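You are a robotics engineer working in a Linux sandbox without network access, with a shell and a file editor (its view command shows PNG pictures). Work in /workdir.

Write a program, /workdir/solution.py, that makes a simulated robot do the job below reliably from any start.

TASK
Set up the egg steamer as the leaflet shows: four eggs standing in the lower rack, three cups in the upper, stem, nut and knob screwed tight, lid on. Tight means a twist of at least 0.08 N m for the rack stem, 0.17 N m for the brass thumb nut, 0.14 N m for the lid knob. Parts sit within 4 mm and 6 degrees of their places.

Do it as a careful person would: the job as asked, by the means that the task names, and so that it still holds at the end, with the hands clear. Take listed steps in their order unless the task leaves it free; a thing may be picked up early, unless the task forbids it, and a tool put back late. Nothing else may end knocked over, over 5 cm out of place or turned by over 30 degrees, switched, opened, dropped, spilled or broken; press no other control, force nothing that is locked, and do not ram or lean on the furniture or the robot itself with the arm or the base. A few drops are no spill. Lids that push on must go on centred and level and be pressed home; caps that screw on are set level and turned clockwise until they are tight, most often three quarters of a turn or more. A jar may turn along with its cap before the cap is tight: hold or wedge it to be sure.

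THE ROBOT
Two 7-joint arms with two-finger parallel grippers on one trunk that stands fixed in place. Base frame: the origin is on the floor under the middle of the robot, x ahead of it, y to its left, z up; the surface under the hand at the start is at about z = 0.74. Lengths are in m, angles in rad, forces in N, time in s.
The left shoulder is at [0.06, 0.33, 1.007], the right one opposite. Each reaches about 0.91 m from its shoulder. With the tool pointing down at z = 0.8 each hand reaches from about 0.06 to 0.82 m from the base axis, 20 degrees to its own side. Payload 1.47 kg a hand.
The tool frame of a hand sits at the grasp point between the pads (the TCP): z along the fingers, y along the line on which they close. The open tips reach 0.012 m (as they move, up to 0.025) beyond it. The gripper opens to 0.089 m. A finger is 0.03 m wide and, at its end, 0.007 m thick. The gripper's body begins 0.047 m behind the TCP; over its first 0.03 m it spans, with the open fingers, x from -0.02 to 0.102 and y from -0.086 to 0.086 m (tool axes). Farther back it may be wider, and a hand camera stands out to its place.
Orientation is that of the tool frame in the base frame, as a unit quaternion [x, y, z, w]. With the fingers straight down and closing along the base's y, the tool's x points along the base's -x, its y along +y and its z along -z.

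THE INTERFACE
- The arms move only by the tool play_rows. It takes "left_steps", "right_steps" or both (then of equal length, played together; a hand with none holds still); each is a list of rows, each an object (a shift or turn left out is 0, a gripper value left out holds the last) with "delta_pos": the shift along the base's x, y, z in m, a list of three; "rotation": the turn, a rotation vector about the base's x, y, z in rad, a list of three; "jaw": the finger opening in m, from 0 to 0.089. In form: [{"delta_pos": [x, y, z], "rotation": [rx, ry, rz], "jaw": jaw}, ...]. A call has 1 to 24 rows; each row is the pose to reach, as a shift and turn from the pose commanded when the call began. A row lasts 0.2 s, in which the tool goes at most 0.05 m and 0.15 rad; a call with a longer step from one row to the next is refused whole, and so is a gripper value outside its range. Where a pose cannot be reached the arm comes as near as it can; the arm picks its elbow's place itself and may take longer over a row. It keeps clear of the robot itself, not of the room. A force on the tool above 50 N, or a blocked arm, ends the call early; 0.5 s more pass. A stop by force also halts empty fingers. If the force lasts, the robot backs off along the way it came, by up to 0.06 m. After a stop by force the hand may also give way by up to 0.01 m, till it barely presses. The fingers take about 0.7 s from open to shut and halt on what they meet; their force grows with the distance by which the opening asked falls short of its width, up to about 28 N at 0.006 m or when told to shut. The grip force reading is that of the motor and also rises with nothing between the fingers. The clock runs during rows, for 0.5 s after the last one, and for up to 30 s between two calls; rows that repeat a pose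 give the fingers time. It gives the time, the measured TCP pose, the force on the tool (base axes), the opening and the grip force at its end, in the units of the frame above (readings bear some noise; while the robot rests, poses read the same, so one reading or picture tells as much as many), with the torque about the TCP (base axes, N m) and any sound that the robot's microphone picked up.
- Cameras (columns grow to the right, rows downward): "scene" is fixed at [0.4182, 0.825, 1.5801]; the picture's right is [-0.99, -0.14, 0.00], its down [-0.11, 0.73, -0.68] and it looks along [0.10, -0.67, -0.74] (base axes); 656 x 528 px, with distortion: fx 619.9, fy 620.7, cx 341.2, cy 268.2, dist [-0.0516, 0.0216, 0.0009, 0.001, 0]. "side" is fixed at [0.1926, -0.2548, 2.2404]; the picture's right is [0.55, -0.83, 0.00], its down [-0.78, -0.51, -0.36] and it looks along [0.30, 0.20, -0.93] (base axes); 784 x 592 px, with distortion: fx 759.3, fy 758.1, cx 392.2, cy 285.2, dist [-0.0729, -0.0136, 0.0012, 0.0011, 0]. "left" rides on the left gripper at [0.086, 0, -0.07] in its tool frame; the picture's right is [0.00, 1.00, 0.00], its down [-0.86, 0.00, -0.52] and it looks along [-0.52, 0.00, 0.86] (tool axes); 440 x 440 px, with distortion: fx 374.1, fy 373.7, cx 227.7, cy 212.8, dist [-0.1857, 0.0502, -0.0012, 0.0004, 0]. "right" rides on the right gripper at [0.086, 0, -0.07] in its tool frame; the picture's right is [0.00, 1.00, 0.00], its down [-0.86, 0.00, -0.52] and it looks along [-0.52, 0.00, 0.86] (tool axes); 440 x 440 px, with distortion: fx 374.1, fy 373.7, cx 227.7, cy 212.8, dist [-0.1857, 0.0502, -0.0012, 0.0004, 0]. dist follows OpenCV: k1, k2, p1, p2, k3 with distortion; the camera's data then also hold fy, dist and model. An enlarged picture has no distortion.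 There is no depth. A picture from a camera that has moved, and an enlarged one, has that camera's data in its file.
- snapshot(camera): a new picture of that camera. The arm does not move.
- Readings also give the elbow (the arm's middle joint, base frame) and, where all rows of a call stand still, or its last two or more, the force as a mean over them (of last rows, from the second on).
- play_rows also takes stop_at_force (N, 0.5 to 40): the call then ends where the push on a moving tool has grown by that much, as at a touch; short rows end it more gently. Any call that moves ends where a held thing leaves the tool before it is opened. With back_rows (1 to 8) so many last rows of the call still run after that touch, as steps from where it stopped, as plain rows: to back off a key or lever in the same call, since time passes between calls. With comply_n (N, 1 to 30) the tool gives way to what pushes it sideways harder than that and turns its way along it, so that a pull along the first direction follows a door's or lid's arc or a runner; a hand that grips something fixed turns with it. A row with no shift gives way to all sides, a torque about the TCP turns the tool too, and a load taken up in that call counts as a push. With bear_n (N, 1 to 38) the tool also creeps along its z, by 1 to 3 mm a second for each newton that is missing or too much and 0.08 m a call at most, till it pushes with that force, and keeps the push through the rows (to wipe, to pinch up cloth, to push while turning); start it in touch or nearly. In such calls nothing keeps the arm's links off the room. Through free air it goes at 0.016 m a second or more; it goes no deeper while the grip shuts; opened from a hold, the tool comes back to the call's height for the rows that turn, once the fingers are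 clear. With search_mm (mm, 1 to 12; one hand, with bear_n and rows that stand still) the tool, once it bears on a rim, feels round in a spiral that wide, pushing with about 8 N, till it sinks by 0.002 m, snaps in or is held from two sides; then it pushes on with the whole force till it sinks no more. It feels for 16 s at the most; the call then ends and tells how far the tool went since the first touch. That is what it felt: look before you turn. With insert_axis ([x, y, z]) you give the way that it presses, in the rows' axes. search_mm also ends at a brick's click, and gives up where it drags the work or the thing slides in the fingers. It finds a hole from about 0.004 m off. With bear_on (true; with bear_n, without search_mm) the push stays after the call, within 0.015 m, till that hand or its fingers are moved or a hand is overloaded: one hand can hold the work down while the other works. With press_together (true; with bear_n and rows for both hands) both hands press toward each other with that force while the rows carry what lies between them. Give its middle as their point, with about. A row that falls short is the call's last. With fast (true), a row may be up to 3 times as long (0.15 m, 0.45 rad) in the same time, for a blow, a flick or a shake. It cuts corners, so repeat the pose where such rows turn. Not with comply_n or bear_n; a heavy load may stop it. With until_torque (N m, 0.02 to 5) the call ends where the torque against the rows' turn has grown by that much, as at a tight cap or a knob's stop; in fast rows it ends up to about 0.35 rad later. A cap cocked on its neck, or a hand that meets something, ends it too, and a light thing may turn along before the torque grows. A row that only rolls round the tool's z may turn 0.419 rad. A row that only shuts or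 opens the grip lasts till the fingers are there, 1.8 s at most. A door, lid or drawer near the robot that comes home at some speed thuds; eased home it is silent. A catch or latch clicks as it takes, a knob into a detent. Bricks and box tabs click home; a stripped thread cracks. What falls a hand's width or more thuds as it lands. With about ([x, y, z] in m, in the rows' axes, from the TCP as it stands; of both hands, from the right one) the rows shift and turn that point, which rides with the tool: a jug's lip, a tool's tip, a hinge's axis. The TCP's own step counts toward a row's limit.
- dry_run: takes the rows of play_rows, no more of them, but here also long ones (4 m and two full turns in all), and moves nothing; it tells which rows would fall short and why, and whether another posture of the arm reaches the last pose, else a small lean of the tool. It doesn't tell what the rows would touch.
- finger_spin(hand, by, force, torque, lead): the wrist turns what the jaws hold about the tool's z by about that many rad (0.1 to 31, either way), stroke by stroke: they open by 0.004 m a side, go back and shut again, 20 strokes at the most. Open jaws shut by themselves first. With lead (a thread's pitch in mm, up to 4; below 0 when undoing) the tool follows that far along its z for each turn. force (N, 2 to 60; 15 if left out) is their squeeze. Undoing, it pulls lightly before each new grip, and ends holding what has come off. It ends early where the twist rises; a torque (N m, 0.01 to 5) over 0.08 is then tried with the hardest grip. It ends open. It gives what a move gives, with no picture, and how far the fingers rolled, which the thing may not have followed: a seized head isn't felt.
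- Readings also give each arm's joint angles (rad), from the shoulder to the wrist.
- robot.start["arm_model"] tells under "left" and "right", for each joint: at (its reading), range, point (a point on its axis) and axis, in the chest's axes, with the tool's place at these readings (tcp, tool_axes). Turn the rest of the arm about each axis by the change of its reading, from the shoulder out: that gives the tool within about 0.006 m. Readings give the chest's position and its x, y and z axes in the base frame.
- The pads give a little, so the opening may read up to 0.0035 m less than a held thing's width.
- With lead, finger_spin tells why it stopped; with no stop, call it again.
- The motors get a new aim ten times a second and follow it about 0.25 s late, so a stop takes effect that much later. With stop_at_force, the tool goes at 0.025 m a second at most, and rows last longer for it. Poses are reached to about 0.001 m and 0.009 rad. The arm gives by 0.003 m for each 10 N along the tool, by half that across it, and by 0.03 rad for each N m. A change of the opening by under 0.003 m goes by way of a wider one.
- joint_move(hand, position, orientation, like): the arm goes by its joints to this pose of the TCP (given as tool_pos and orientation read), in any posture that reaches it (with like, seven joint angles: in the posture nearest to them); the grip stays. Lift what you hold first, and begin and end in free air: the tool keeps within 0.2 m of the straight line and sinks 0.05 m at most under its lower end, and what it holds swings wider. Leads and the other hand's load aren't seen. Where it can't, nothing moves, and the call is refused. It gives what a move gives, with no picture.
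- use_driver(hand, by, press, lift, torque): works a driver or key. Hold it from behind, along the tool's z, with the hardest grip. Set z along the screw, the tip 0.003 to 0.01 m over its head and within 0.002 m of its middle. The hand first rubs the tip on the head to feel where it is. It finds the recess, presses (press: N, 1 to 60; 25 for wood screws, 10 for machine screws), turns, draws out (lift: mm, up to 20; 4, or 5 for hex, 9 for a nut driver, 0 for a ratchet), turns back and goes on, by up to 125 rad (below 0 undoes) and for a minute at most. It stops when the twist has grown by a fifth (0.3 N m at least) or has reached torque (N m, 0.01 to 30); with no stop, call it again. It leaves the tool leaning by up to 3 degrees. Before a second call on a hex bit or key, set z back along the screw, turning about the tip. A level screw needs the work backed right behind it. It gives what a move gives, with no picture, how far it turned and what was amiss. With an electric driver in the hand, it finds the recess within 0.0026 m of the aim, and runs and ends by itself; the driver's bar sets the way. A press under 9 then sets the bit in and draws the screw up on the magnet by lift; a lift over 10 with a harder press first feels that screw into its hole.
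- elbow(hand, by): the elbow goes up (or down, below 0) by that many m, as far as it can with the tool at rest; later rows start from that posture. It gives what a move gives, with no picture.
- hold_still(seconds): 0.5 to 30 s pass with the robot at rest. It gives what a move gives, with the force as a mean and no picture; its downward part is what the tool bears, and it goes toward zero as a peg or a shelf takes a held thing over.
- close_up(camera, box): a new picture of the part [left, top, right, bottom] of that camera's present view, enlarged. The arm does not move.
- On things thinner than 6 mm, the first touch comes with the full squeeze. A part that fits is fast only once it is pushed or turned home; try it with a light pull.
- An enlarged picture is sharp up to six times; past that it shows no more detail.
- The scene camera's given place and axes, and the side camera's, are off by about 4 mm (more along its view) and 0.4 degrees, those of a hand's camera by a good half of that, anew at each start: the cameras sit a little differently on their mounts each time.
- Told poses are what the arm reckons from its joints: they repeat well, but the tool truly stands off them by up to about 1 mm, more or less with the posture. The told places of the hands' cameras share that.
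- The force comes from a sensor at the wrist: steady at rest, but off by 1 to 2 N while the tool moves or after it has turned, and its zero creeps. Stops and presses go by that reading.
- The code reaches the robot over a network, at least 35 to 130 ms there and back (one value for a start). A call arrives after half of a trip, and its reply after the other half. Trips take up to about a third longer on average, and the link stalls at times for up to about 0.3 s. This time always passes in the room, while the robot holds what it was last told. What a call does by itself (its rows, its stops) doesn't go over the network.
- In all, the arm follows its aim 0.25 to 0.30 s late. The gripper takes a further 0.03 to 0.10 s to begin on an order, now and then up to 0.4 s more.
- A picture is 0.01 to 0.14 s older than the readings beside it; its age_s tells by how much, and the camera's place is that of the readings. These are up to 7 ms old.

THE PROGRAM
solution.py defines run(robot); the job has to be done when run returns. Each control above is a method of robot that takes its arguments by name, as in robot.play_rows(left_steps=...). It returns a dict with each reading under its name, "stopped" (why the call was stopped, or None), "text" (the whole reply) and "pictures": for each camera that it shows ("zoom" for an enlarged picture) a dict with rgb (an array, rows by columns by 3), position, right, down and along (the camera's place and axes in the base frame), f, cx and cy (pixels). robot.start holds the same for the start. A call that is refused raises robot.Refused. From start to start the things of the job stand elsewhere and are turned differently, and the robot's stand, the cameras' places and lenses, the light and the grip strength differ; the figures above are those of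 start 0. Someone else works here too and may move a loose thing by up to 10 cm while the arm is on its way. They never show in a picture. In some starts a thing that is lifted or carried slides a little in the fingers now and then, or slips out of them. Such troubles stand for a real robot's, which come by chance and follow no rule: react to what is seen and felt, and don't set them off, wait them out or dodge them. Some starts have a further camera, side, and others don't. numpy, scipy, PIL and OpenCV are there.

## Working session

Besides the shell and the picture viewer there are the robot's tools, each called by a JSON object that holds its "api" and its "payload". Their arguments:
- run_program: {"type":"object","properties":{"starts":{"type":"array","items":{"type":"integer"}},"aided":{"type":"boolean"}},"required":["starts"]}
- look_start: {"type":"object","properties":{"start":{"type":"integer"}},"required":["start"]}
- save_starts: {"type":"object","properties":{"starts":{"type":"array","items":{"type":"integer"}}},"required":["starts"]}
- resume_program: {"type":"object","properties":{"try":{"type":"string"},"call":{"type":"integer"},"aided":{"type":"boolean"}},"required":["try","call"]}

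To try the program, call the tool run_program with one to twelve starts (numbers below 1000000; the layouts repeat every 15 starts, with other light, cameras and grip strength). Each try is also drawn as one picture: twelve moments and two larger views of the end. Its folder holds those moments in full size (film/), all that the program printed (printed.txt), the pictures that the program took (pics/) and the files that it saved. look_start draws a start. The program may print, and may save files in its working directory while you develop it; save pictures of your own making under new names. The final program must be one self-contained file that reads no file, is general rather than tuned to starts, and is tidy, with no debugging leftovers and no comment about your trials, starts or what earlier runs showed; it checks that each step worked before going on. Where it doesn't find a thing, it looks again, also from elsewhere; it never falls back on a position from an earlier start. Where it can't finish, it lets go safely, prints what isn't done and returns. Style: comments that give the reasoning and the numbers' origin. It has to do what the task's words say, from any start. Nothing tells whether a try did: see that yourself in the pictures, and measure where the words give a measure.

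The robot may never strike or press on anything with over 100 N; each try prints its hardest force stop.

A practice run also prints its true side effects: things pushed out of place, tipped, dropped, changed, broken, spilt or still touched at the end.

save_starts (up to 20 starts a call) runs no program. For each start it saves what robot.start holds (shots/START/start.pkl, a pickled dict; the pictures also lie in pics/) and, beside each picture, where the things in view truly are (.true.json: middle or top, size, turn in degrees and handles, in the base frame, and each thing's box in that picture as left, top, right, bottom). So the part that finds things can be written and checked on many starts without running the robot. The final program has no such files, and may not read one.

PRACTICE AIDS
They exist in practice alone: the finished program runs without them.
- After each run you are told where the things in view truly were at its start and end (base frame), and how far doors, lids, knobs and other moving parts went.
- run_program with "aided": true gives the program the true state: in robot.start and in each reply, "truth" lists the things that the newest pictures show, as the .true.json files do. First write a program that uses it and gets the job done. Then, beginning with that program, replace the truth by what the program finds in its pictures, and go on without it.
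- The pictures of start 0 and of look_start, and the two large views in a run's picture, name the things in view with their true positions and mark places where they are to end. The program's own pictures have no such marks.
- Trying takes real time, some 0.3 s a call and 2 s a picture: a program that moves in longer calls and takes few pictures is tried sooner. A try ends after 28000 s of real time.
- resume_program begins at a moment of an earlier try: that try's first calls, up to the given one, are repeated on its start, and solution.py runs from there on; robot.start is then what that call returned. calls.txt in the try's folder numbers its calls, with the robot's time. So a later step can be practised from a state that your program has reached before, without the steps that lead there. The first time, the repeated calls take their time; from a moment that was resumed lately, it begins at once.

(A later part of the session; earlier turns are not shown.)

```bash
cd /workdir && cat dev/src/35_plan.py dev/hooks.py dev/resume.sh dev/build.sh dev/sub.py
```

```text
# ---------------------------------------------------------------------------------------------------------------
# Choosing how to hold a part: the same hold has to fit where it lies and where it goes.
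# ---------------------------------------------------------------------------------------------------------------

GAPS = np.array([3.5, 6, 10]) * MM  # between a pad and the part, where it is tight, fair and roomy
WIDE = len(MARGINS) - 1
HEADINGS = np.arange(24) * np.pi / 12
LONGEST, MOST_ROLL = 0.638, 2.65  # a little short of the straight arm and of the last joint's stops


def finger_boxes(width):
    """Pad, rib and three steps of the links, as ranges along the tool's axes (mm; out from the pad's face and back from
    its tip), each with the index of its margin. They are measured in pictures that one hand took of the other."""
    half, tip = width / 2 / MM, tip_reach(width) / MM
    finger = [((-15, 15), (0, 7), (-38, 0), 0), ((-8.5, 8.5), (7, 14), (-40, -11), 0), ((-16, 16), (0, 24), (-53, -40), 2),
              ((-16, 16), (0, 38), (-66, -53), 2), ((-16, 16), (0, min(52, 86 - half)), (-85, -66), 2)]
    return [(np.array([x, side * np.add(y, half), np.add(z, tip)]) * MM, margin)
            for x, y, z, margin in finger for side in (-1, 1)]


# The palm, the body, its plug, the camera with its strut, the flange, and the wrist, which may bulge to any side.
BODY_BOXES = [(np.array(box) * MM, margin) for *box, margin in (
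    ((-22, 28), (-52, 52), (-80, -47), 3), ((-37, 37), (-52, 52), (-148, -80), 3), ((-55, -32), (-16, 16), (-118, -80), 3),
    ((73, 107), (-14, 14), (-98, -63), 3), ((28, 73), (-12, 12), (-98, -66), 3), ((-38, 38), (-38, 38), (-178, -148), 4),
    ((-90, 90), (-90, 90), (-240, -235), 5))]


@functools.lru_cache(None)
def hand_points(*widths):
    """Points on the hand at these openings, and their margins. They lie closely enough that no wall, widened by that
    margin, slips between them."""
    points, margins = [], []
    for box, margin in BODY_BOXES + [box for width in widths for box in finger_boxes(width)]:
        counts = np.ceil(np.abs(box[:, 1] - box[:, 0]) / (2 * MARGINS[margin] + 2 * MM)).astype(int) + 1
        filled = grid(*(np.linspace(*ends, count) for ends, count in zip(box, counts)))
        points.append(filled[np.isclose(filled[..., None], box).any((1, 2))])
        margins.append(np.full(len(points[-1]), margin))
    return np.vstack(points), np.concatenate(margins)


def room(tools, width, relief):
    """For each pose of the tool: the index of the widest of GAPS by which it can open there, or -1. The margins grow
    with the gap."""
    result = np.full(len(tools), -1)
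    for index, gap in enumerate(GAPS):
        points, margins = hand_points(width, width + 2 * gap)
        for k in np.flatnonzero(result == index - 1):
            result[k] += relief.lack(tools[k].out(points), margins + index) <= 0
    return result


def strain(arm, tool):
    """How awkward the pose is for this arm, where 1 is about as bad as 15 degrees of lean; infinite if it can't, or would
    come near the other hand. A nearly straight wrist whips round at small moves, and a wrist far out to the side takes
    the arm toward the wall."""
    stretch, twist, bend, roll = arm.posture(tool)
    stretch = max(stretch, arm.posture(tool.shifted(0.08 * UP))[0])  # it has to come from above
    across, outside = -arm.sign * tool.p[1], arm.sign * tool.out([0, 0, -0.247])[1]
    if stretch > LONGEST or across > 0.2 or abs(roll) > MOST_ROLL or twist > 2:
        return np.inf
    return (ramp(stretch, LONGEST - 0.025, LONGEST) + 3 * ramp(-stretch, -0.3, -0.15) + 4 * ramp(-bend, -0.4, -0.1)
            + 2 * ramp(across, 0, 0.2) + 5 * ramp(outside, 0.48, 0.58) + 0.15 * roll ** 2
            + angle_between(tool.axis, -UP) / (15 * DEG) + 10 * abs(tool.R[2, 1]))


def costs(arms, tools, width, relief):
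    """For each arm and pose of the tool its cost, and for each pose its gap."""
    cost = np.array([[strain(arm, tool) for tool in tools] for arm in arms])
    fits, usable = np.full(len(tools), -1), np.flatnonzero(np.isfinite(cost).any(0))
    fits[usable] = room([tools[k] for k in usable], width, relief)
    return cost + np.array([3, 1, 0, np.inf])[fits], GAPS[fits]


class Place:
    """Where a part goes: `offset` in the frame of the thing that it is `on`, turned like that or like `facing`. `entry`
    is how many mm higher it begins to engage, and `thread` how many of these are left to the thread."""

    def __init__(self, on, offset, entry=0.0, thread=0.0, facing=None):
        self.on, self.offset, self.facing = on, np.array(offset), facing or on
        self.entry, self.thread = entry * MM, thread * MM

    @property
    def pose(self):
        return upright(self.on.pose.out(self.offset), self.facing.pose.yaw)


class Plan:
    """An arm, and its tool's poses and the pads' gaps for taking the thing and for setting it down at the place."""

    def __init__(self, cost, arm, thing, place, tools, gaps):
        self.cost, self.arm, self.thing, self.place = cost, arm, thing, place
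        self.take, self.put = tools
        self.take_opening, self.put_opening = thing.shape.grip.width + 2 * np.array(gaps)
        self.held = self.take.inverse() @ thing.pose
        self.aim = self.put @ self.held
        self.rest = self.aim.p - place.pose.p  # zero unless it is left tipped


def holds(shape, leans):
    """The ways to hold the upright part, the best first: their cost, lean, and the tool's pose in the part's frame. A
    leaning pad's lower corner would hit the ground, so the part may also be held toward that corner."""
    grip, found = shape.grip, []
    for lean, offset, (rank, depth), wall in itertools.product(leans, (0, 5, 9), enumerate(grip.depths),
                                                               {grip.wall, -grip.wall}):
        axes = tool_axes(0, lean)
        tool = Pose([0, wall, grip.height] - axes @ [-np.sign(lean) * offset * MM, 0, tip_reach(grip.width) - depth], axes)
        if (lean or not offset) and tool.out(hand_points(grip.width)[0])[:, 2].min() >= grip.floor:
            found.append((0.7 * rank + (offset / 7) ** 2, lean, tool))
    return sorted(found, key=lambda hold: hold[0] + abs(hold[1]) / (15 * DEG))


def plan_move(arms, thing, place, relief, final, limit=np.inf):
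    """The cheapest way, if it costs less than `limit`, to take the thing and stand it at the place. A fallen thing may
    need more turning than one hold allows; at a place that isn't final it may then be left partly righted."""
    shape, best = thing.shape, None
    frame = Pose(thing.pose.p, swing(UP, thing.pose.axis) @ turn(UP * heading_of(thing.pose.axis)))
    goal = upright(place.pose.p, frame.yaw + place.pose.yaw - thing.pose.yaw)
    shifts = np.arange(len(HEADINGS))
    barred = np.where((shifts - shifts[:, None]) * shape.folds % len(HEADINGS), np.inf, 0)  # a rack's holes have places
    most = 37.5 * DEG if final else 52.5 * DEG + thing.pose.tilt
    for base, lean, hold in holds(shape, span(most, 7.5 * DEG)):
        left = lean - np.clip(lean, -30 * DEG, 52.5 * DEG)
        if left and (final or abs(left) > thing.pose.tilt - 30 * DEG):
            continue
        base += abs(left) / (5 * DEG)
        if base + abs(lean - left) / (15 * DEG) >= limit:
            continue
        takes = [frame @ upright([0, 0, 0], heading) @ hold for heading in HEADINGS]
        take_cost, take_gaps = costs(arms, takes, shape.grip.width, relief)
        if base + take_cost.min() >= limit:
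            continue
        tipped = Pose(np.zeros(3)).turned(turn([0, left, 0]), shape.middle)
        tipped = tipped.shifted(-UP * shape.lowest(tipped))
        puts = [goal @ upright([0, 0, 0], heading) @ tipped @ hold for heading in HEADINGS]
        put_cost, put_gaps = costs(arms, puts, shape.grip.width, relief)
        total = base + take_cost[:, :, None] + put_cost[:, None, :] + barred
        total += np.array([0.5 * arm.parked for arm in arms])[:, None, None]
        a, i, j = np.unravel_index(total.argmin(), total.shape)
        if total[a, i, j] < limit:
            limit = total[a, i, j]
            best = Plan(limit, arms[a], thing, place, (takes[i], puts[j]), (take_gaps[i], put_gaps[j]))
    return best
# ---- dev hooks: logging against the truth, checkpoints, resume ----
import pickle as _pk, time as _time, traceback as _tb, io as _io, os as _os
np.set_printoptions(precision=1, suppress=True, linewidth=200)
RESUME = None   # (folder, step)
STOP_AFTER = 99
_NAMES = {'steamer pot': POT, 'egg rack': EGG_RACK, 'steamer ring': RING, 'cup rack': CUP_RACK, 'glass steamer lid': LID,
          'brown hen egg': EGG, 'poaching cup': CUP, 'rack stem': STEM, 'brass thumb nut': NUT, 'lid knob': KNOB}
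_SH = {s.name: s for s in list(NEEDED) + [TRAY, LEAFLET, EGG_HOLDER]}
class D: calls = 0; t = 0; truth = []; step = 0; pic = 0; f = None; last = None; job = None
def log(*a):
    if D.f is None: D.f = open('dev.log', 'w')
    print(f'[{D.calls} {D.t:.0f}s]', *a, file=D.f, flush=True)
class Logged:
    def __init__(s, r): s.r = r; s.start = r.start; s.Refused = r.Refused
    def __getattr__(s, name):
        def call(**k):
            try: rep = getattr(s.r, name)(**k)
            except s.r.Refused as e:
                D.calls += 1; log('REFUSED', name, str(e)[:200]); raise
            D.calls += 1; D.t = rep.get('t', D.t); D.last = rep
            if rep.get('truth') and name in ('snapshot', 'close_up'): D.truth = rep['truth']
            if rep.get('stopped') and 'as was asked' not in str(rep['stopped']): log('  stopped:', str(rep['stopped'])[:150])
            if 'right_elbow' in rep and rep['right_elbow'][1] < -0.48: log('  ELBOW', np.array(rep['right_elbow']) * 1e3)
            for key in rep:
                if 'sound' in key or 'heard' in key: log('  SOUND', key, rep[key])
            return rep
        return call
class _P(_pk.Pickler):
    def persistent_id(s, o):
        if isinstance(o, (Shape, Board)): return ('shape', o.name)
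        if o in (Thing, Pose, Scene) if isinstance(o, type) else False: return ('class', o.__name__)
class _U(_pk.Unpickler):
    def persistent_load(s, k): return _SH[k[1]] if k[0] == 'shape' else globals()[k[1]]
def _plain(t): return None if t is None else (t.shape.name, t.pose.p, t.pose.R, t.score)
def _thing(x): return None if x is None else Thing(_SH[x[0]], Pose(x[1], x[2]), x[3])
def err(shape, pose):
    m = pose.out(shape.middle)
    L = [t for t in D.truth if _NAMES.get(t['name']) is shape and np.linalg.norm(np.array(t['centre']) - m) < 0.03]
    s = f"at {(m * 1e3).round(1)} tilt {np.degrees(pose.tilt):.1f}"
    if not L: return s
    t = min(L, key=lambda t: np.linalg.norm(np.array(t['centre']) - m))
    y = f" dyaw {np.degrees(wrap(pose.yaw - (t['yaw'] + 90) * DEG, 2 * np.pi / shape.folds)):.1f}" if shape.folds else ''
    return s + f"/{t['tilt']} ERR {(m - t['centre']) * 1e3}{y}"
def hook(cls, name, after=None, before=None):
    f = getattr(cls, name)
    def g(self, *a, **k):
        pre = before(self, *a, **k) if before else None
        r = f(self, *a, **k)
        if after: after(self, r, pre, *a, **k)
        return r
    setattr(cls, name, g)
def _saved(arm, view, pre):
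    D.pic += 1; view.n = D.pic
    j = D.job
    _pk.dump(dict(picture=D.last['pictures'][arm.side], side=arm.side, p=arm.pose.p, R=arm.pose.R, width=arm.width,
                  mount=(arm.mount.p, arm.mount.R), wood=arm.wood, load=_plain(arm.load), truth=D.truth, call=D.calls,
                  things=[_plain(t) for t in j.scene.things]), open(f'v{D.pic:03d}.pkl', 'wb'))
hook(Arm, 'look', _saved)
def _show(p):
    f = lambda t: f"h{np.degrees(tool_heading(t)):.0f} l{np.degrees(angle_between(t.axis, -UP)):.0f}"
    gr = p.thing.shape.grip; g = p.held.out([0, 0, gr.height])
    return (f"{p.arm.side[0]} c{p.cost:.1f} {f(p.take)} > {f(p.put)} off{g[0] * 1e3:.0f} d{(tip_reach(gr.width) - g[2]) * 1e3:.1f} "
            f"gaps{(p.take_opening - gr.width) * 500:.0f},{(p.put_opening - gr.width) * 500:.0f} to {p.place.pose.p * 1e3}")
hook(Job, 'take', lambda j, r, pre, p, **k: log(f'  took w{p.arm.width * 1e3:.1f} f{p.arm.squeeze:.0f} off{(p.arm.pose.p - p.take.p) * 1e3}'),
     lambda j, p, **k: log('  plan', _show(p)))
hook(Job, 'examine', lambda j, r, pre, arm, t, *a, **k: log(f'  examine {[v.n for v in r]} {t.shape.name} s{t.score:.2f}', err(t.shape, t.pose)))
hook(Job, 'check_hold', lambda j, r, pre, arm, v: log(f'  hold [{v.n}] moved {(arm.load.pose.out(arm.load.shape.middle) - pre.out(arm.load.shape.middle)) * 1e3} turned {np.degrees(turn_of(arm.load.pose.R @ pre.R.T))}', err(arm.load.shape, v.tool @ arm.load.pose)),
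     lambda j, arm, v: arm.load.pose)
hook(Job, 'aimed', lambda j, r, pre, p: p.place.on.shape and log('  on', p.place.on.shape.name, err(p.place.on.shape, p.place.on.pose)))
hook(Arm, 'lower', lambda a, r, pre, goal, *x, **k: log(f'  lower -> {r * 1e3:.1f} xy {(a.pose.p - goal.p)[:2] * 1e3} F {a.force - pre}'), lambda a, *x, **k: a.force)
def _sat(j, r, pre, arm, t, place):
    log(f'  sits {r} off {(t.middle - place.pose.out(t.shape.middle)) * 1e3} yaw {np.degrees(wrap(t.pose.yaw - place.pose.yaw, 2 * np.pi / max(t.shape.folds, 1))) * bool(t.shape.folds):.1f}', err(t.shape, t.pose))
hook(Job, 'sits', _sat)
hook(Job, 'find', lambda j, r, pre, sh: pre and log('  found', sh.name, f's{r.score:.2f}', err(sh, r.pose)), lambda j, sh: sh in j.lost)
hook(Job, 'straighten', None, lambda j, *a: log('  straighten'))
hook(Job, 'set_down', None, lambda j, arm: log(f'  set_down w{arm.width * 1e3:.1f}'))
hook(Job, 'follow_pot', lambda j, r, pre: log('  follow_pot', err(POT, j.built[0].pose)))
def _str(j, r, pre, arm, *a):
    D.strokes = getattr(D, 'strokes', 0) + 1
    if r: log(f'  stroke {D.strokes} {arm.side} roll {arm.roll(arm.pose):.2f}')
hook(Job, 'stroke', _str)
hook(Job, 'drive', None, lambda *a: setattr(D, 'strokes', 0))
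_fit = fit
def fit(shape, pose, views, priors, *a, **k):
    r = _fit(shape, pose, views, priors, *a, **k)
    if priors == (3, 3, 0, 0, 0, 0): log(f'  last look [{views[0].n}] s{r.score:.2f} seen {r.seen:.2f} {(r.pose.p - pose.p)[:2] * 1e3}')
    return r
hook(Failure, '__init__', lambda s, r, pre, *a: log('FAILURE', *a))
def _tw(j, arm, *a): D.tw = []; return arm.torque[2]
hook(Arm, 'play', lambda a, r, pre, *x, **k: hasattr(D, 'tw') and D.tw.append(round(a.torque[2] * 100)))
hook(Job, 'tighten', lambda j, r, pre, arm, sh, s, o, n: log(f'  tighten {n}N -> {r:.2f}', *D.tw), _tw)
hook(Arm, 'unfold', None, lambda a, p: D.step > 1 and log('  unfold', a.side, a.joints))
hook(Setback, '__init__', lambda s, r, pre, *a: log('SETBACK', *a))
def _save(job):
    s = job.scene
    _pk.dump(dict(things=[_plain(t) for t in s.things], built=[s.things.index(t) for t in job.built], clutter=s.clutter, known=s.known,
                  arms=[(a.mount.p, a.mount.R, a.wood, a.parked) for a in job.arms], calls=D.calls), open(f'state{D.step}.pkl', 'wb'))
def _load(job, path):
    d = _pk.load(open(path, 'rb')); s = job.scene
    s.things = [_thing(x) for x in d['things']]; s.clutter, s.known = d['clutter'], d['known']; job.built = [s.things[k] for k in d['built']]
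    for a, (p, R, wood, parked) in zip(job.arms, d['arms']): a.mount, a.wood, a.parked = Pose(p, R), wood, parked
    D.calls = d['calls']
class Enough(BaseException): pass
def _step(name):
    f = getattr(Job, name)
    def g(self, *a, **k):
        if getattr(D, 'inside', False): return f(self, *a, **k)
        D.step += 1; D.job = self
        if RESUME and D.step < RESUME[1]:
            if name == 'survey': _load(self, f'{RESUME[0]}/state{RESUME[1]}.pkl'); D.k = 0
            if name == 'screw': self.tight.append(a[0].shape)
            if name == 'bring': D.k += 1; self.built[D.k].place = a[1]; return self.built[D.k]
            return
        if D.step > STOP_AFTER: _save(self); log(f'END before step {D.step}'); raise Enough
        if name != 'survey': _save(self)
        log(f'STEP {D.step} {name}', getattr(a[0], 'name', None) or getattr(getattr(a[0], 'shape', None), 'name', '') if a else '')
        D.inside = True
        try: return f(self, *a, **k)
        finally: D.inside = False
    setattr(Job, name, g)
for _n in ('survey', 'bring', 'screw'): _step(_n)
_run = run
def run(robot):
    if RESUME:
        Arm.calibrate = lambda s, p: None
        if 'arm_model' not in robot.start:
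            robot.start['arm_model'] = _pk.load(open('/workdir/shots/0/start.pkl', 'rb'))['arm_model']
        robot.start.setdefault('pictures', {})
        for s in ('left', 'right'): robot.start['pictures'].setdefault(s, None)
    try: _run(Logged(robot))
    except Enough: pass
    except Exception: log(_tb.format_exc()); print(_tb.format_exc()[-200:])
    log('DONE')
#!/bin/bash
# usage: dev/resume.sh runfolder step [stop_after] [extra dev file]  -> builds solution.py, prints the call number
cd /workdir
sed "s#^RESUME = None#RESUME = ('/workdir/runs/$1', $2)#; s#^STOP_AFTER = 99#STOP_AFTER = ${3:-99}#" dev/hooks.py > /tmp/hooks_r.py
dev/build.sh $4 /tmp/hooks_r.py
python3 -c "import pickle;print('call',pickle.load(open('/workdir/runs/$1/state$2.pkl','rb'))['calls'])"
#!/bin/bash
# usage: dev/build.sh [extra dev files...]   (no extras = final program)
cd /workdir
python3 - "$@" <<'P'
import sys,glob
parts=[open(f).read().strip('\n') for f in sorted(glob.glob('dev/src/*.py'))+sys.argv[1:]]
open('solution.py','w').write('\n\n\n'.join(parts)+'\n')
compile(open('solution.py').read(),'solution.py','exec')
P
wc -l solution.py
def sub(f,a,b):
    f=f if '/' in f else __import__('glob').glob(f'/workdir/dev/src/{f}*.py')[0]
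    s=open(f).read(); assert s.count(a)==1,(f,a[:60],s.count(a)); open(f,'w').write(s.replace(a,b))
```

```bash
cd /workdir && cat dev/src/10_shapes.py dev/src/25_scene.py
```

```text
# ---------------------------------------------------------------------------------------------------------------
# The parts. All are turned shapes, so one outline (radius, height above the foot) gives a part's edges in a picture,
# what it hides, and the room that it takes. The figures, in mm, are measured in close views from several sides.
# ---------------------------------------------------------------------------------------------------------------

def dotted(a, b, spacing):
    count = int(np.ceil(np.linalg.norm(b - a) / spacing))
    return a + (b - a) * (np.arange(count)[:, None] + 0.5) / count


def wired(wires, spacing):
    """Points along straight edges, and the edges' directions."""
    points = [dotted(a, b, spacing) for a, b in wires]
    return np.vstack(points), unit(np.repeat(wires[:, 1] - wires[:, 0], [len(p) for p in points], 0))


class Shape:
    def __init__(self, name, outline, holes=None, wires=(), folds=0, skip=(), tint=None, rests=(), grip=None):
        """outline runs out along the foot, up the outside and back in. holes is (count, pitch radius, radius, height,
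        heading of the first). wires are further straight edges. The shape repeats `folds` times in a turn (0: it is
        round). skip lists corners of the outline that show no edge. tint names its colour, and rests are the tilts in
        degrees at which it lies when it has fallen over."""
        self.name, self.folds, self.tint, self.rests, self.grip = name, folds, tint, np.array(rests) * DEG, grip
        self.outline = np.array(outline, float) * MM
        self.holes, self.wires = holes, np.array(wires, float).reshape(-1, 2, 3) * MM
        self.radius, self.height = self.outline.max(0)
        self.middle = UP * self.height / 2
        self.start, self.step = self.outline, np.roll(self.outline, -1, 0) - self.outline
        self.normal = unit(self.step[:, ::-1] * [1, -1])
        self.real = 2 * self.start[:, 0] + self.step[:, 0] > 0  # all but the piece on the axis
        self.outer = self.real & (self.normal[:, 0] > -1e-6)
        before = np.roll(self.normal, 1, 0)
        sharp = ((before * self.normal).sum(1) < np.cos(32 * DEG)) & (self.start[:, 0] > 0)
        convex = before[:, 0] * self.normal[:, 1] > before[:, 1] * self.normal[:, 0]
        self.blunt = ~sharp & convex & self.outer & np.roll(self.outer, 1)
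        # An edge is a row: where it starts (radius, height, angle), how these change along it, and the way out of the
        # part there (radial, upward).
        self.circles = np.array([[*self.start[k], 0, 0, 0, 2 * np.pi, *unit(before[k] + self.normal[k])]
                                 for k in np.flatnonzero(sharp) if k not in skip]).reshape(-1, 8)

    def hole_centres(self):
        count, pitch, _, height, first = self.holes
        return level(first * DEG + np.arange(count) * 2 * np.pi / count) * pitch * MM + UP * height * MM

    def edges(self, eye, spacing, plain=False):
        """Points on the edges seen from `eye`, and the edges' directions there, all in the part's own frame. plain
        leaves out what depends on how the part is turned about its axis."""
        # A side shows as an outline where it turns away from the eye: `limit` round from the eye's direction. Where
        # that angle jumps at a blunt corner, the outline runs along the corner.
        nr, nz = np.maximum(self.normal[:, 0], 1e-6), self.normal[:, 1]
        cosine = (self.start[:, 0] - nz * (eye[2] - self.start[:, 1]) / nr) / max(np.hypot(eye[0], eye[1]), 1e-6)
        limit = np.arccos(np.clip(cosine, -1, 1))
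        sides = np.c_[self.start, limit, self.step, 0 * limit, self.normal][self.outer & (np.abs(cosine) < 1)]
        arcs = np.c_[self.start, limit, 0 * self.step, np.roll(limit, 1) - limit, self.normal][self.blunt]
        rows = np.vstack([sides, arcs])
        rows = np.vstack([self.circles, rows, rows * [1, 1, -1, 1, 1, -1, 1, 1]])
        centres = np.zeros((len(rows), 3))
        if self.holes and not plain:
            rows = np.vstack([rows] + [[self.holes[2] * MM, 0, 0, 0, 0, 2 * np.pi, 0, 1]] * self.holes[0])
            centres = np.vstack([centres, self.hole_centres()])
        slant = np.linalg.norm(unit(eye - self.middle)[:2])
        lengths = slant * np.hypot(rows[:, 3], rows[:, 4]) + np.abs(rows[:, 0] * rows[:, 5])
        counts = np.minimum(np.round(lengths / spacing + 0.1), 160).astype(int)
        row = np.repeat(np.arange(len(rows)), counts)
        share = (np.arange(len(row)) - (counts.cumsum() - counts)[row] + 0.5) / counts[row]
        r, z, angle = (rows[row, :3] + share[:, None] * rows[row, 3:6]).T[..., None]
        dr, dz, turning, nr, nz = rows[row, 3:].T[..., None]
        out = level(heading_of(eye) + angle[:, 0])
        points = centres[row] + r * out + z * UP
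        along = dr * out + dz * UP + turning * out[:, [1, 0, 2]] * [-1, 1, 0]
        outward = nr * out + nz * UP
        if len(self.wires) and not plain:
            more, ways = wired(self.wires, spacing)
            points, along, outward = np.vstack([points, more]), np.vstack([along, ways]), np.vstack([outward, 0 * more])
        seen = ~self.hides(points + 0.2 * MM * outward, eye)
        return points[seen], unit(along[seen])

    def hides(self, points, eye):
        """Whether the line from each point to the eye cuts one of the cones or flats that the outline sweeps."""
        d = eye - points
        a = (d[:, :2] ** 2).sum(1)[:, None]
        b = (points[:, :2] * d[:, :2]).sum(1)[:, None]
        c = (points[:, :2] ** 2).sum(1)[:, None]
        (r0, z0), (dr, dz) = self.start[self.real].T, self.step[self.real].T
        dz = np.where(np.abs(dz) < 1e-6, 1e-6, dz)
        # Along the ray, the share s of the outline's piece is linear in t, and so is the radius there.
        s0, s1 = (points[:, 2:] - z0) / dz, d[:, 2:] / dz
        e, f = r0 + dr * s0, dr * s1
        qa, qb, qc = a - f * f, b - e * f, c - e * e
        square = qb * qb - qa * qc
        hit = np.zeros(square.shape, bool)
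        for sign in (-1, 1):
            t = (-qb + sign * np.sqrt(np.maximum(square, 0))) / np.where(np.abs(qa) < 1e-15, 1e-15, qa)
            s = s0 + s1 * t
            hit |= (square > 0) & (t > 0) & (t < 1) & (s >= 0) & (s <= 1)
        return hit.any(1)

    @functools.lru_cache(None)
    def skin(self, spacing):
        """Points spread over the surface (own frame)."""
        points = [dotted(a, b, spacing) for a, b in self.wires]
        for start, step in zip(self.start[self.real], self.step[self.real]):
            count = int(np.ceil(np.linalg.norm(step) / spacing))
            for r, z in start + step * np.arange(count)[:, None] / count:
                around = max(1, int(np.ceil(2 * np.pi * r / spacing)))
                points.append(r * level(np.arange(around) * 2 * np.pi / around) + z * UP)
        return np.vstack(points)

    @property
    def inner(self):
        """Points that lie well within the outline from every side, and so show the part's colour."""
        return self.middle + 0.8 * (self.skin(self.radius / 3) - self.middle)

    def lowest(self, pose):
        """The height of the part's lowest point. The egg rack's legs are not in its outline, but its foot is theirs."""
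        return pose.p[2] + min((self.outline @ [-np.sin(pose.tilt), np.cos(pose.tilt)]).min(), 0)


class Board:
    """A flat thing with straight edges: its corners, the edges that show, and a rim that stands round it."""
    folds, tint, rests, middle, height = 1, "grey", (), np.zeros(3), 0.0

    def __init__(self, name, corners, wires):
        self.name, self.corners, self.wires = name, np.array(corners, float) * MM, np.array(wires, float) * MM
        self.radius = np.abs(self.corners[:, :2]).max()
        rim = wired(self.wires, 0.02)[0]
        self.inner = rim + 0.1 * (self.corners.mean(0) - rim)

    def covers(self, points):
        return ((points[..., :2] > self.corners[0, :2]) & (points[..., :2] < self.corners[2, :2])).all(-1)

    def edges(self, eye, spacing, plain=False):
        return wired(self.wires, 3 * spacing)

    def hides(self, points, eye):
        a, b, _, d = self.corners
        sight = eye - points
        share = ((a - points) @ np.cross(b - a, d - a)) / (sight @ np.cross(b - a, d - a) + 1e-12)
        on = (points + share[:, None] * sight - a) @ np.transpose([side / (side @ side) for side in (b - a, d - a)])
        return (share > 0.02) & (share < 1) & ((on > 0) & (on < 1)).all(1)

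    @functools.lru_cache(None)
    def skin(self, spacing):
        a, b, _, d = self.corners
        sheet = dotted(a, b, spacing)[:, None] + dotted(0 * a, d - a, spacing)
        return np.vstack([sheet.reshape(-1, 3)] + [dotted(a, b, spacing) for a, b in self.wires])
# ---------------------------------------------------------------------------------------------------------------
# The table: what stands on it, and how high things reach over each spot.
# ---------------------------------------------------------------------------------------------------------------

TABLE = 0.74
AREA = np.array([[0.2, -0.78], [1.08, 0.78]])  # all that the arms can reach of the table
CELL = 1.5 * MM
MARGINS = np.array([1.5, 3, 4.5, 6, 9, 12, 16.5, 21]) * MM  # kept to the sides, and with each of them, above:
HEADROOMS = np.array([1, 1, 1, 4, 6, 9, 12, 18]) * MM
FOUND, SURE = 0.4, 0.55  # parts score 0.5 to 0.9 where they are, and wood, trays and cloth up to 0.3
NEEDED = {POT: 1, EGG_RACK: 1, CUP_RACK: 1, RING: 1, LID: 1, CUP: 3, EGG: 4, NUT: 1, KNOB: 1, STEM: 1}


def cells(points):
    index = ((points[..., :2] - AREA[0]) / CELL).round().astype(int)
    index = np.clip(index, 0, ((AREA[1] - AREA[0]) / CELL).astype(int))
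    return index[..., 0], index[..., 1]


def disc(radius):
    return cv2.getStructuringElement(cv2.MORPH_ELLIPSE, (2 * round(radius / CELL) + 1,) * 2)


class Relief:
    """The height of the highest thing over each spot, and the same with everything widened by each of MARGINS. What is
    above it can always leave straight upward."""

    def __init__(self, heights):
        self.heights = heights
        self.widened = np.array([cv2.dilate(heights, disc(margin)) + np.float32(headroom)
                                 for margin, headroom in zip(MARGINS, HEADROOMS)])

    def lack(self, points, margins):
        """How much the points must rise to be clear, each by its margin (an index into MARGINS)."""
        return (self.widened[(margins,) + cells(points)] - points[..., 2]).max(-1)


class Scene:
    def __init__(self):
        self.things = []
        self.clutter = np.zeros(((AREA[1] - AREA[0]) / CELL).astype(int) + 1, np.float32)
        self.known = np.zeros(self.clutter.shape, bool)

    def all(self, shape):
        return [thing for thing in self.things if thing.shape is shape]

    def besides(self, *left_out):
        return [thing for thing in self.things if thing not in left_out]

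    def floor(self, point):
        on_tray = any(TRAY.covers(tray.pose.into(point)) for tray in self.all(TRAY))
        return TABLE + TRAY_FLOOR * on_tray

    def resting(self, shape, point, tilt=0.0, heading=0.0):
        """The part with its middle over the point, tipped toward `heading`, lying on the table or a tray."""
        if isinstance(shape, Board):
            return upright(np.r_[point[:2], TABLE], heading)
        pose = Pose(np.zeros(3), turn(UP * heading) @ turn([0, tilt, 0]))
        pose = pose.shifted(np.r_[point[:2], 0] - pose.out(shape.middle))
        return pose.shifted(UP * (self.floor(pose.out(shape.middle)) - shape.lowest(pose)))

    def relief(self, without=(), clutter=1.0):
        heights = TABLE + clutter * self.clutter
        for thing in self.besides(*without):
            points = thing.pose.out(thing.shape.skin(0.8 * CELL))
            points = points[np.argsort(points[:, 2])]
            index = cells(points)
            heights[index] = np.maximum(heights[index], points[:, 2])
        return Relief(heights.astype(np.float32))

    def scan(self, shape, views, places, step, tilt, heading):
        """How well the outline matches at each place. It is drawn anew for every 10 cm, as the perspective changes."""
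        scores = np.zeros(len(places))
        tiles = (places[:, :2] / max(0.1, shape.radius)).round() @ [1, 100]
        for tile in np.unique(tiles):
            these = tiles == tile
            centre = places[these].mean(0)
            scores[these] = match(shape, self.resting(shape, centre, tilt, heading), places[these] - centre, views, step,
                                  plain=True)
        return scores

    def taken(self, shape, places, others):
        """Where the part would stand in something else, or off the table."""
        taken = self.clutter[cells(places)] > (0 if shape is STEM else 0.03)
        for other in others:
            if type(other.shape) is type(shape) and (shape, other.shape) != (EGG, EGG_HOLDER):
                taken |= np.linalg.norm((places - other.middle)[:, :2], axis=1) < 0.8 * (shape.radius + other.shape.radius)
            elif other.shape is LEAFLET:
                taken |= LEAFLET.covers(other.pose.into(places))
        return taken

    def spots(self, shape, views, others, count, near=None, lying=False):
        """The `count` likeliest poses of the part, by its outline and by its colour if it has one: anywhere, or within
        16 cm of a point."""
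        step = 2.5 * MM if shape.radius < 0.03 else 5 * MM if shape.radius < 0.1 else 10 * MM
        low, high = AREA if near is None else np.clip(near[:2] + [[-0.16], [0.16]], *AREA)
        places = grid(np.arange(low[0], high[0], step), np.arange(low[1], high[1], step), [0.0])
        places = places[~self.taken(shape, places, others)]
        tinted = np.zeros(len(places)) if shape.tint else np.ones(len(places))
        for view in views if shape.tint else ():
            pixels = view.project(places + UP * (TABLE + 0.7 * shape.height))
            index = np.clip(pixels, 0, view.size - 1).astype(int)
            size = min(shape.radius, 0.04) / view.pixel_size(view.on_plane([view.centre], TABLE)[0])
            tint = view.tint(shape.tint) * (view.blocked == 0)
            if shape is STEM:  # grey like the trays and seen nearly end on, but it glints
                tint = tint * view.specks(5 * size)
            blurred = cv2.GaussianBlur(tint, (0, 0), 0.4 * size)
            tinted = np.maximum(tinted, blurred[index[:, 1], index[:, 0]] * view.shows(pixels))
        places, tinted = places[tinted > 0.4], tinted[tinted > 0.4]
        ways = [(0.0, heading) for heading in (span(8 * DEG, 4 * DEG) if isinstance(shape, Board) else [0.0])]
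        if lying:
            ways += [(tilt, heading) for tilt in shape.rests for heading in np.arange(24) * np.pi / 12]
        scores = np.array([self.scan(shape, views, places, step, *way) for way in ways]) * tinted
        found = []
        while len(found) < count and len(places) and scores.max() > 0:
            way, place = np.unravel_index(scores.argmax(), scores.shape)
            found.append(self.resting(shape, places[place], *ways[way]))
            scores[:, np.linalg.norm(places - places[place], axis=1) < max(0.02, 0.4 * shape.radius)] = -1
        return found

    def standing(self, shape, pose, views, others=(), slack=6 * MM):
        """Fits a part that stands upright within `slack` of the pose."""
        if isinstance(shape, Board):
            return fit(shape, pose, views, (10, 10, 0, 0, 0, 3), others)
        step = max(slack / 5, 1.2 * MM)
        pose = best_match(shape, [pose], grid(span(slack, step), span(slack, step), [0.0]), views, step, others, True)[0]
        give = 2 if shape in (EGG, EGG_RACK) else 0  # these may stand in a holder or on a tray's edge
        thing = fit(shape, pose, views, (4, 4, give, 0, 0, 0), others, plain=True)
        if shape.folds:
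            turns = [thing.pose.turned(turn(UP * yaw)) for yaw in span(np.pi / shape.folds, 4 * DEG)]
            pose = best_match(shape, turns, np.zeros((1, 3)), views, 4 * MM)[0]
            thing = fit(shape, pose, views, (2, 2, give, give / 2, give / 2, 3), others)
        return thing

    def fallen(self, shape, point, views, others=(), slack=12 * MM):
        """Fits the part lying near the point in any of the ways that it can."""
        poses = [self.resting(shape, point, tilt, heading) for tilt in shape.rests
                 for heading in (np.arange(16) * np.pi / 8 if tilt < 3 else [0.0])]
        step = max(slack / 8, 2 * MM)
        shifts = grid(span(slack, step), span(slack, step), [0.0])
        poses = best_match(shape, poses, shifts, showing(views, shape, poses[0], 2), step, others, keep=5)
        return max((fit(shape, pose, views, (4, 4, 3, 15, 15, 15), others) for pose in poses), key=lambda t: t.score)

    def posed(self, shape, pose, views, others=(), slack=6 * MM, lying=True):
        """The part as it stands or, if that fits the pictures clearly better, as it lies."""
        thing = self.standing(shape, self.resting(shape, pose.out(shape.middle), 0, pose.yaw), views, others, slack)
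        if lying and len(shape.rests) and thing.score < 0.8:
            fallen = self.fallen(shape, pose.out(shape.middle), views, others)
            if fallen.score > thing.score + 0.08 and fallen.pose.tilt > 12 * DEG:
                return fallen
        return thing

    def refit(self, thing, views):
        """The thing as close views show it, which is mostly within some millimetres of how it was last seen."""
        shape, others = thing.shape, self.besides(thing)
        found = self.standing(shape, thing.pose, views, others)
        if shape is EGG or found.pose.tilt > 10 * DEG:
            tipped = fit(shape, found.pose, views, (3, 3, 3, 10, 10, 10), others)
            found = tipped if tipped.pose.tilt > 3 * DEG or found.pose.tilt > 0 else found
        if found.score < 0.7:
            anew = self.posed(shape, thing.pose, views, others, 15 * MM)
            found = anew if anew.score > found.score + 0.05 else found
        return found

    def take_in(self, views, wanted, least=FOUND, near=None, lying=False):
        """Finds the wanted numbers of things, those that fit best first, so that each explains away its likenesses."""
        for view, leaflet in itertools.product(views, self.all(LEAFLET)):
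            view.block(leaflet.pose.out(LEAFLET.corners))  # it has pictures of the parts on it
        found = [self.posed(shape, pose, views, self.things, lying=lying or shape is not STEM)
                 for shape, count in wanted.items() if len(self.all(shape)) < count
                 for pose in self.spots(shape, views, self.things, count + (9 if shape is STEM else 4), near, lying)]
        for thing in sorted(found, key=lambda thing: -thing.score):
            if (thing.score > least and len(self.all(thing.shape)) < wanted[thing.shape]
                    and not self.taken(thing.shape, thing.middle[None], self.things)[0]):
                self.things.append(thing)

    def map_clutter(self, views):
        """What is neither wood nor a known thing is a cloth or the like, or lies beyond the table. A crumpled cloth is
        taken to rise from 10 mm at its hem, as steeply as 1.5 to 1, up to 60 mm."""
        places = grid(*(AREA[0, k] + CELL * np.arange(self.clutter.shape[k]) for k in (0, 1)), [TABLE + 0.01])
        seen, wooden = np.zeros((2, len(places)), bool)
        for view in views:
            pixels = view.project(places)
            index = np.clip(pixels, 0, view.size - 1).astype(int)
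            off = view.chroma[index[:, 1], index[:, 0]] - view.wood
            seen |= view.shows(pixels)
            wooden |= view.shows(pixels) & (off.sum(1) > -0.28)  # yellow and brown things count as wood here
        self.known = seen.reshape(self.clutter.shape)
        strange = (seen & ~wooden).reshape(self.clutter.shape) & (self.relief(clutter=0).widened[5] < TABLE + HEADROOMS[5] + MM)
        strange = cv2.morphologyEx(strange.astype(np.uint8), cv2.MORPH_CLOSE, disc(4 * MM))
        _, labels = cv2.connectedComponents(cv2.morphologyEx(strange, cv2.MORPH_OPEN, disc(7 * MM)))
        inside = cv2.distanceTransform((labels > 0).astype(np.uint8), cv2.DIST_L2, 3) * CELL
        large = np.unique(labels[inside > 0.022])  # wider than the knob
        self.clutter = np.minimum(0.01 + 1.5 * inside, 0.06).astype(np.float32) * np.isin(labels, large)

    def survey(self, views):
        """Takes in the whole table. Gives the corrected mounts of the cameras."""
        self.take_in(views, {TRAY: 2, LEAFLET: 1}, 0.3)
        self.take_in(views, {shape: count for shape, count in NEEDED.items() if shape.radius > 0.05})
        mounts = align(views, [thing for thing in self.things if thing.shape in NEEDED])
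        self.map_clutter(views)
        self.take_in(views, {CUP: 3, EGG: 4, NUT: 1, KNOB: 1, EGG_HOLDER: 4})
        self.take_in(views, {STEM: 1}, 0.2)  # it is only some pixels wide from there, and a close look will tell
        return mounts
```

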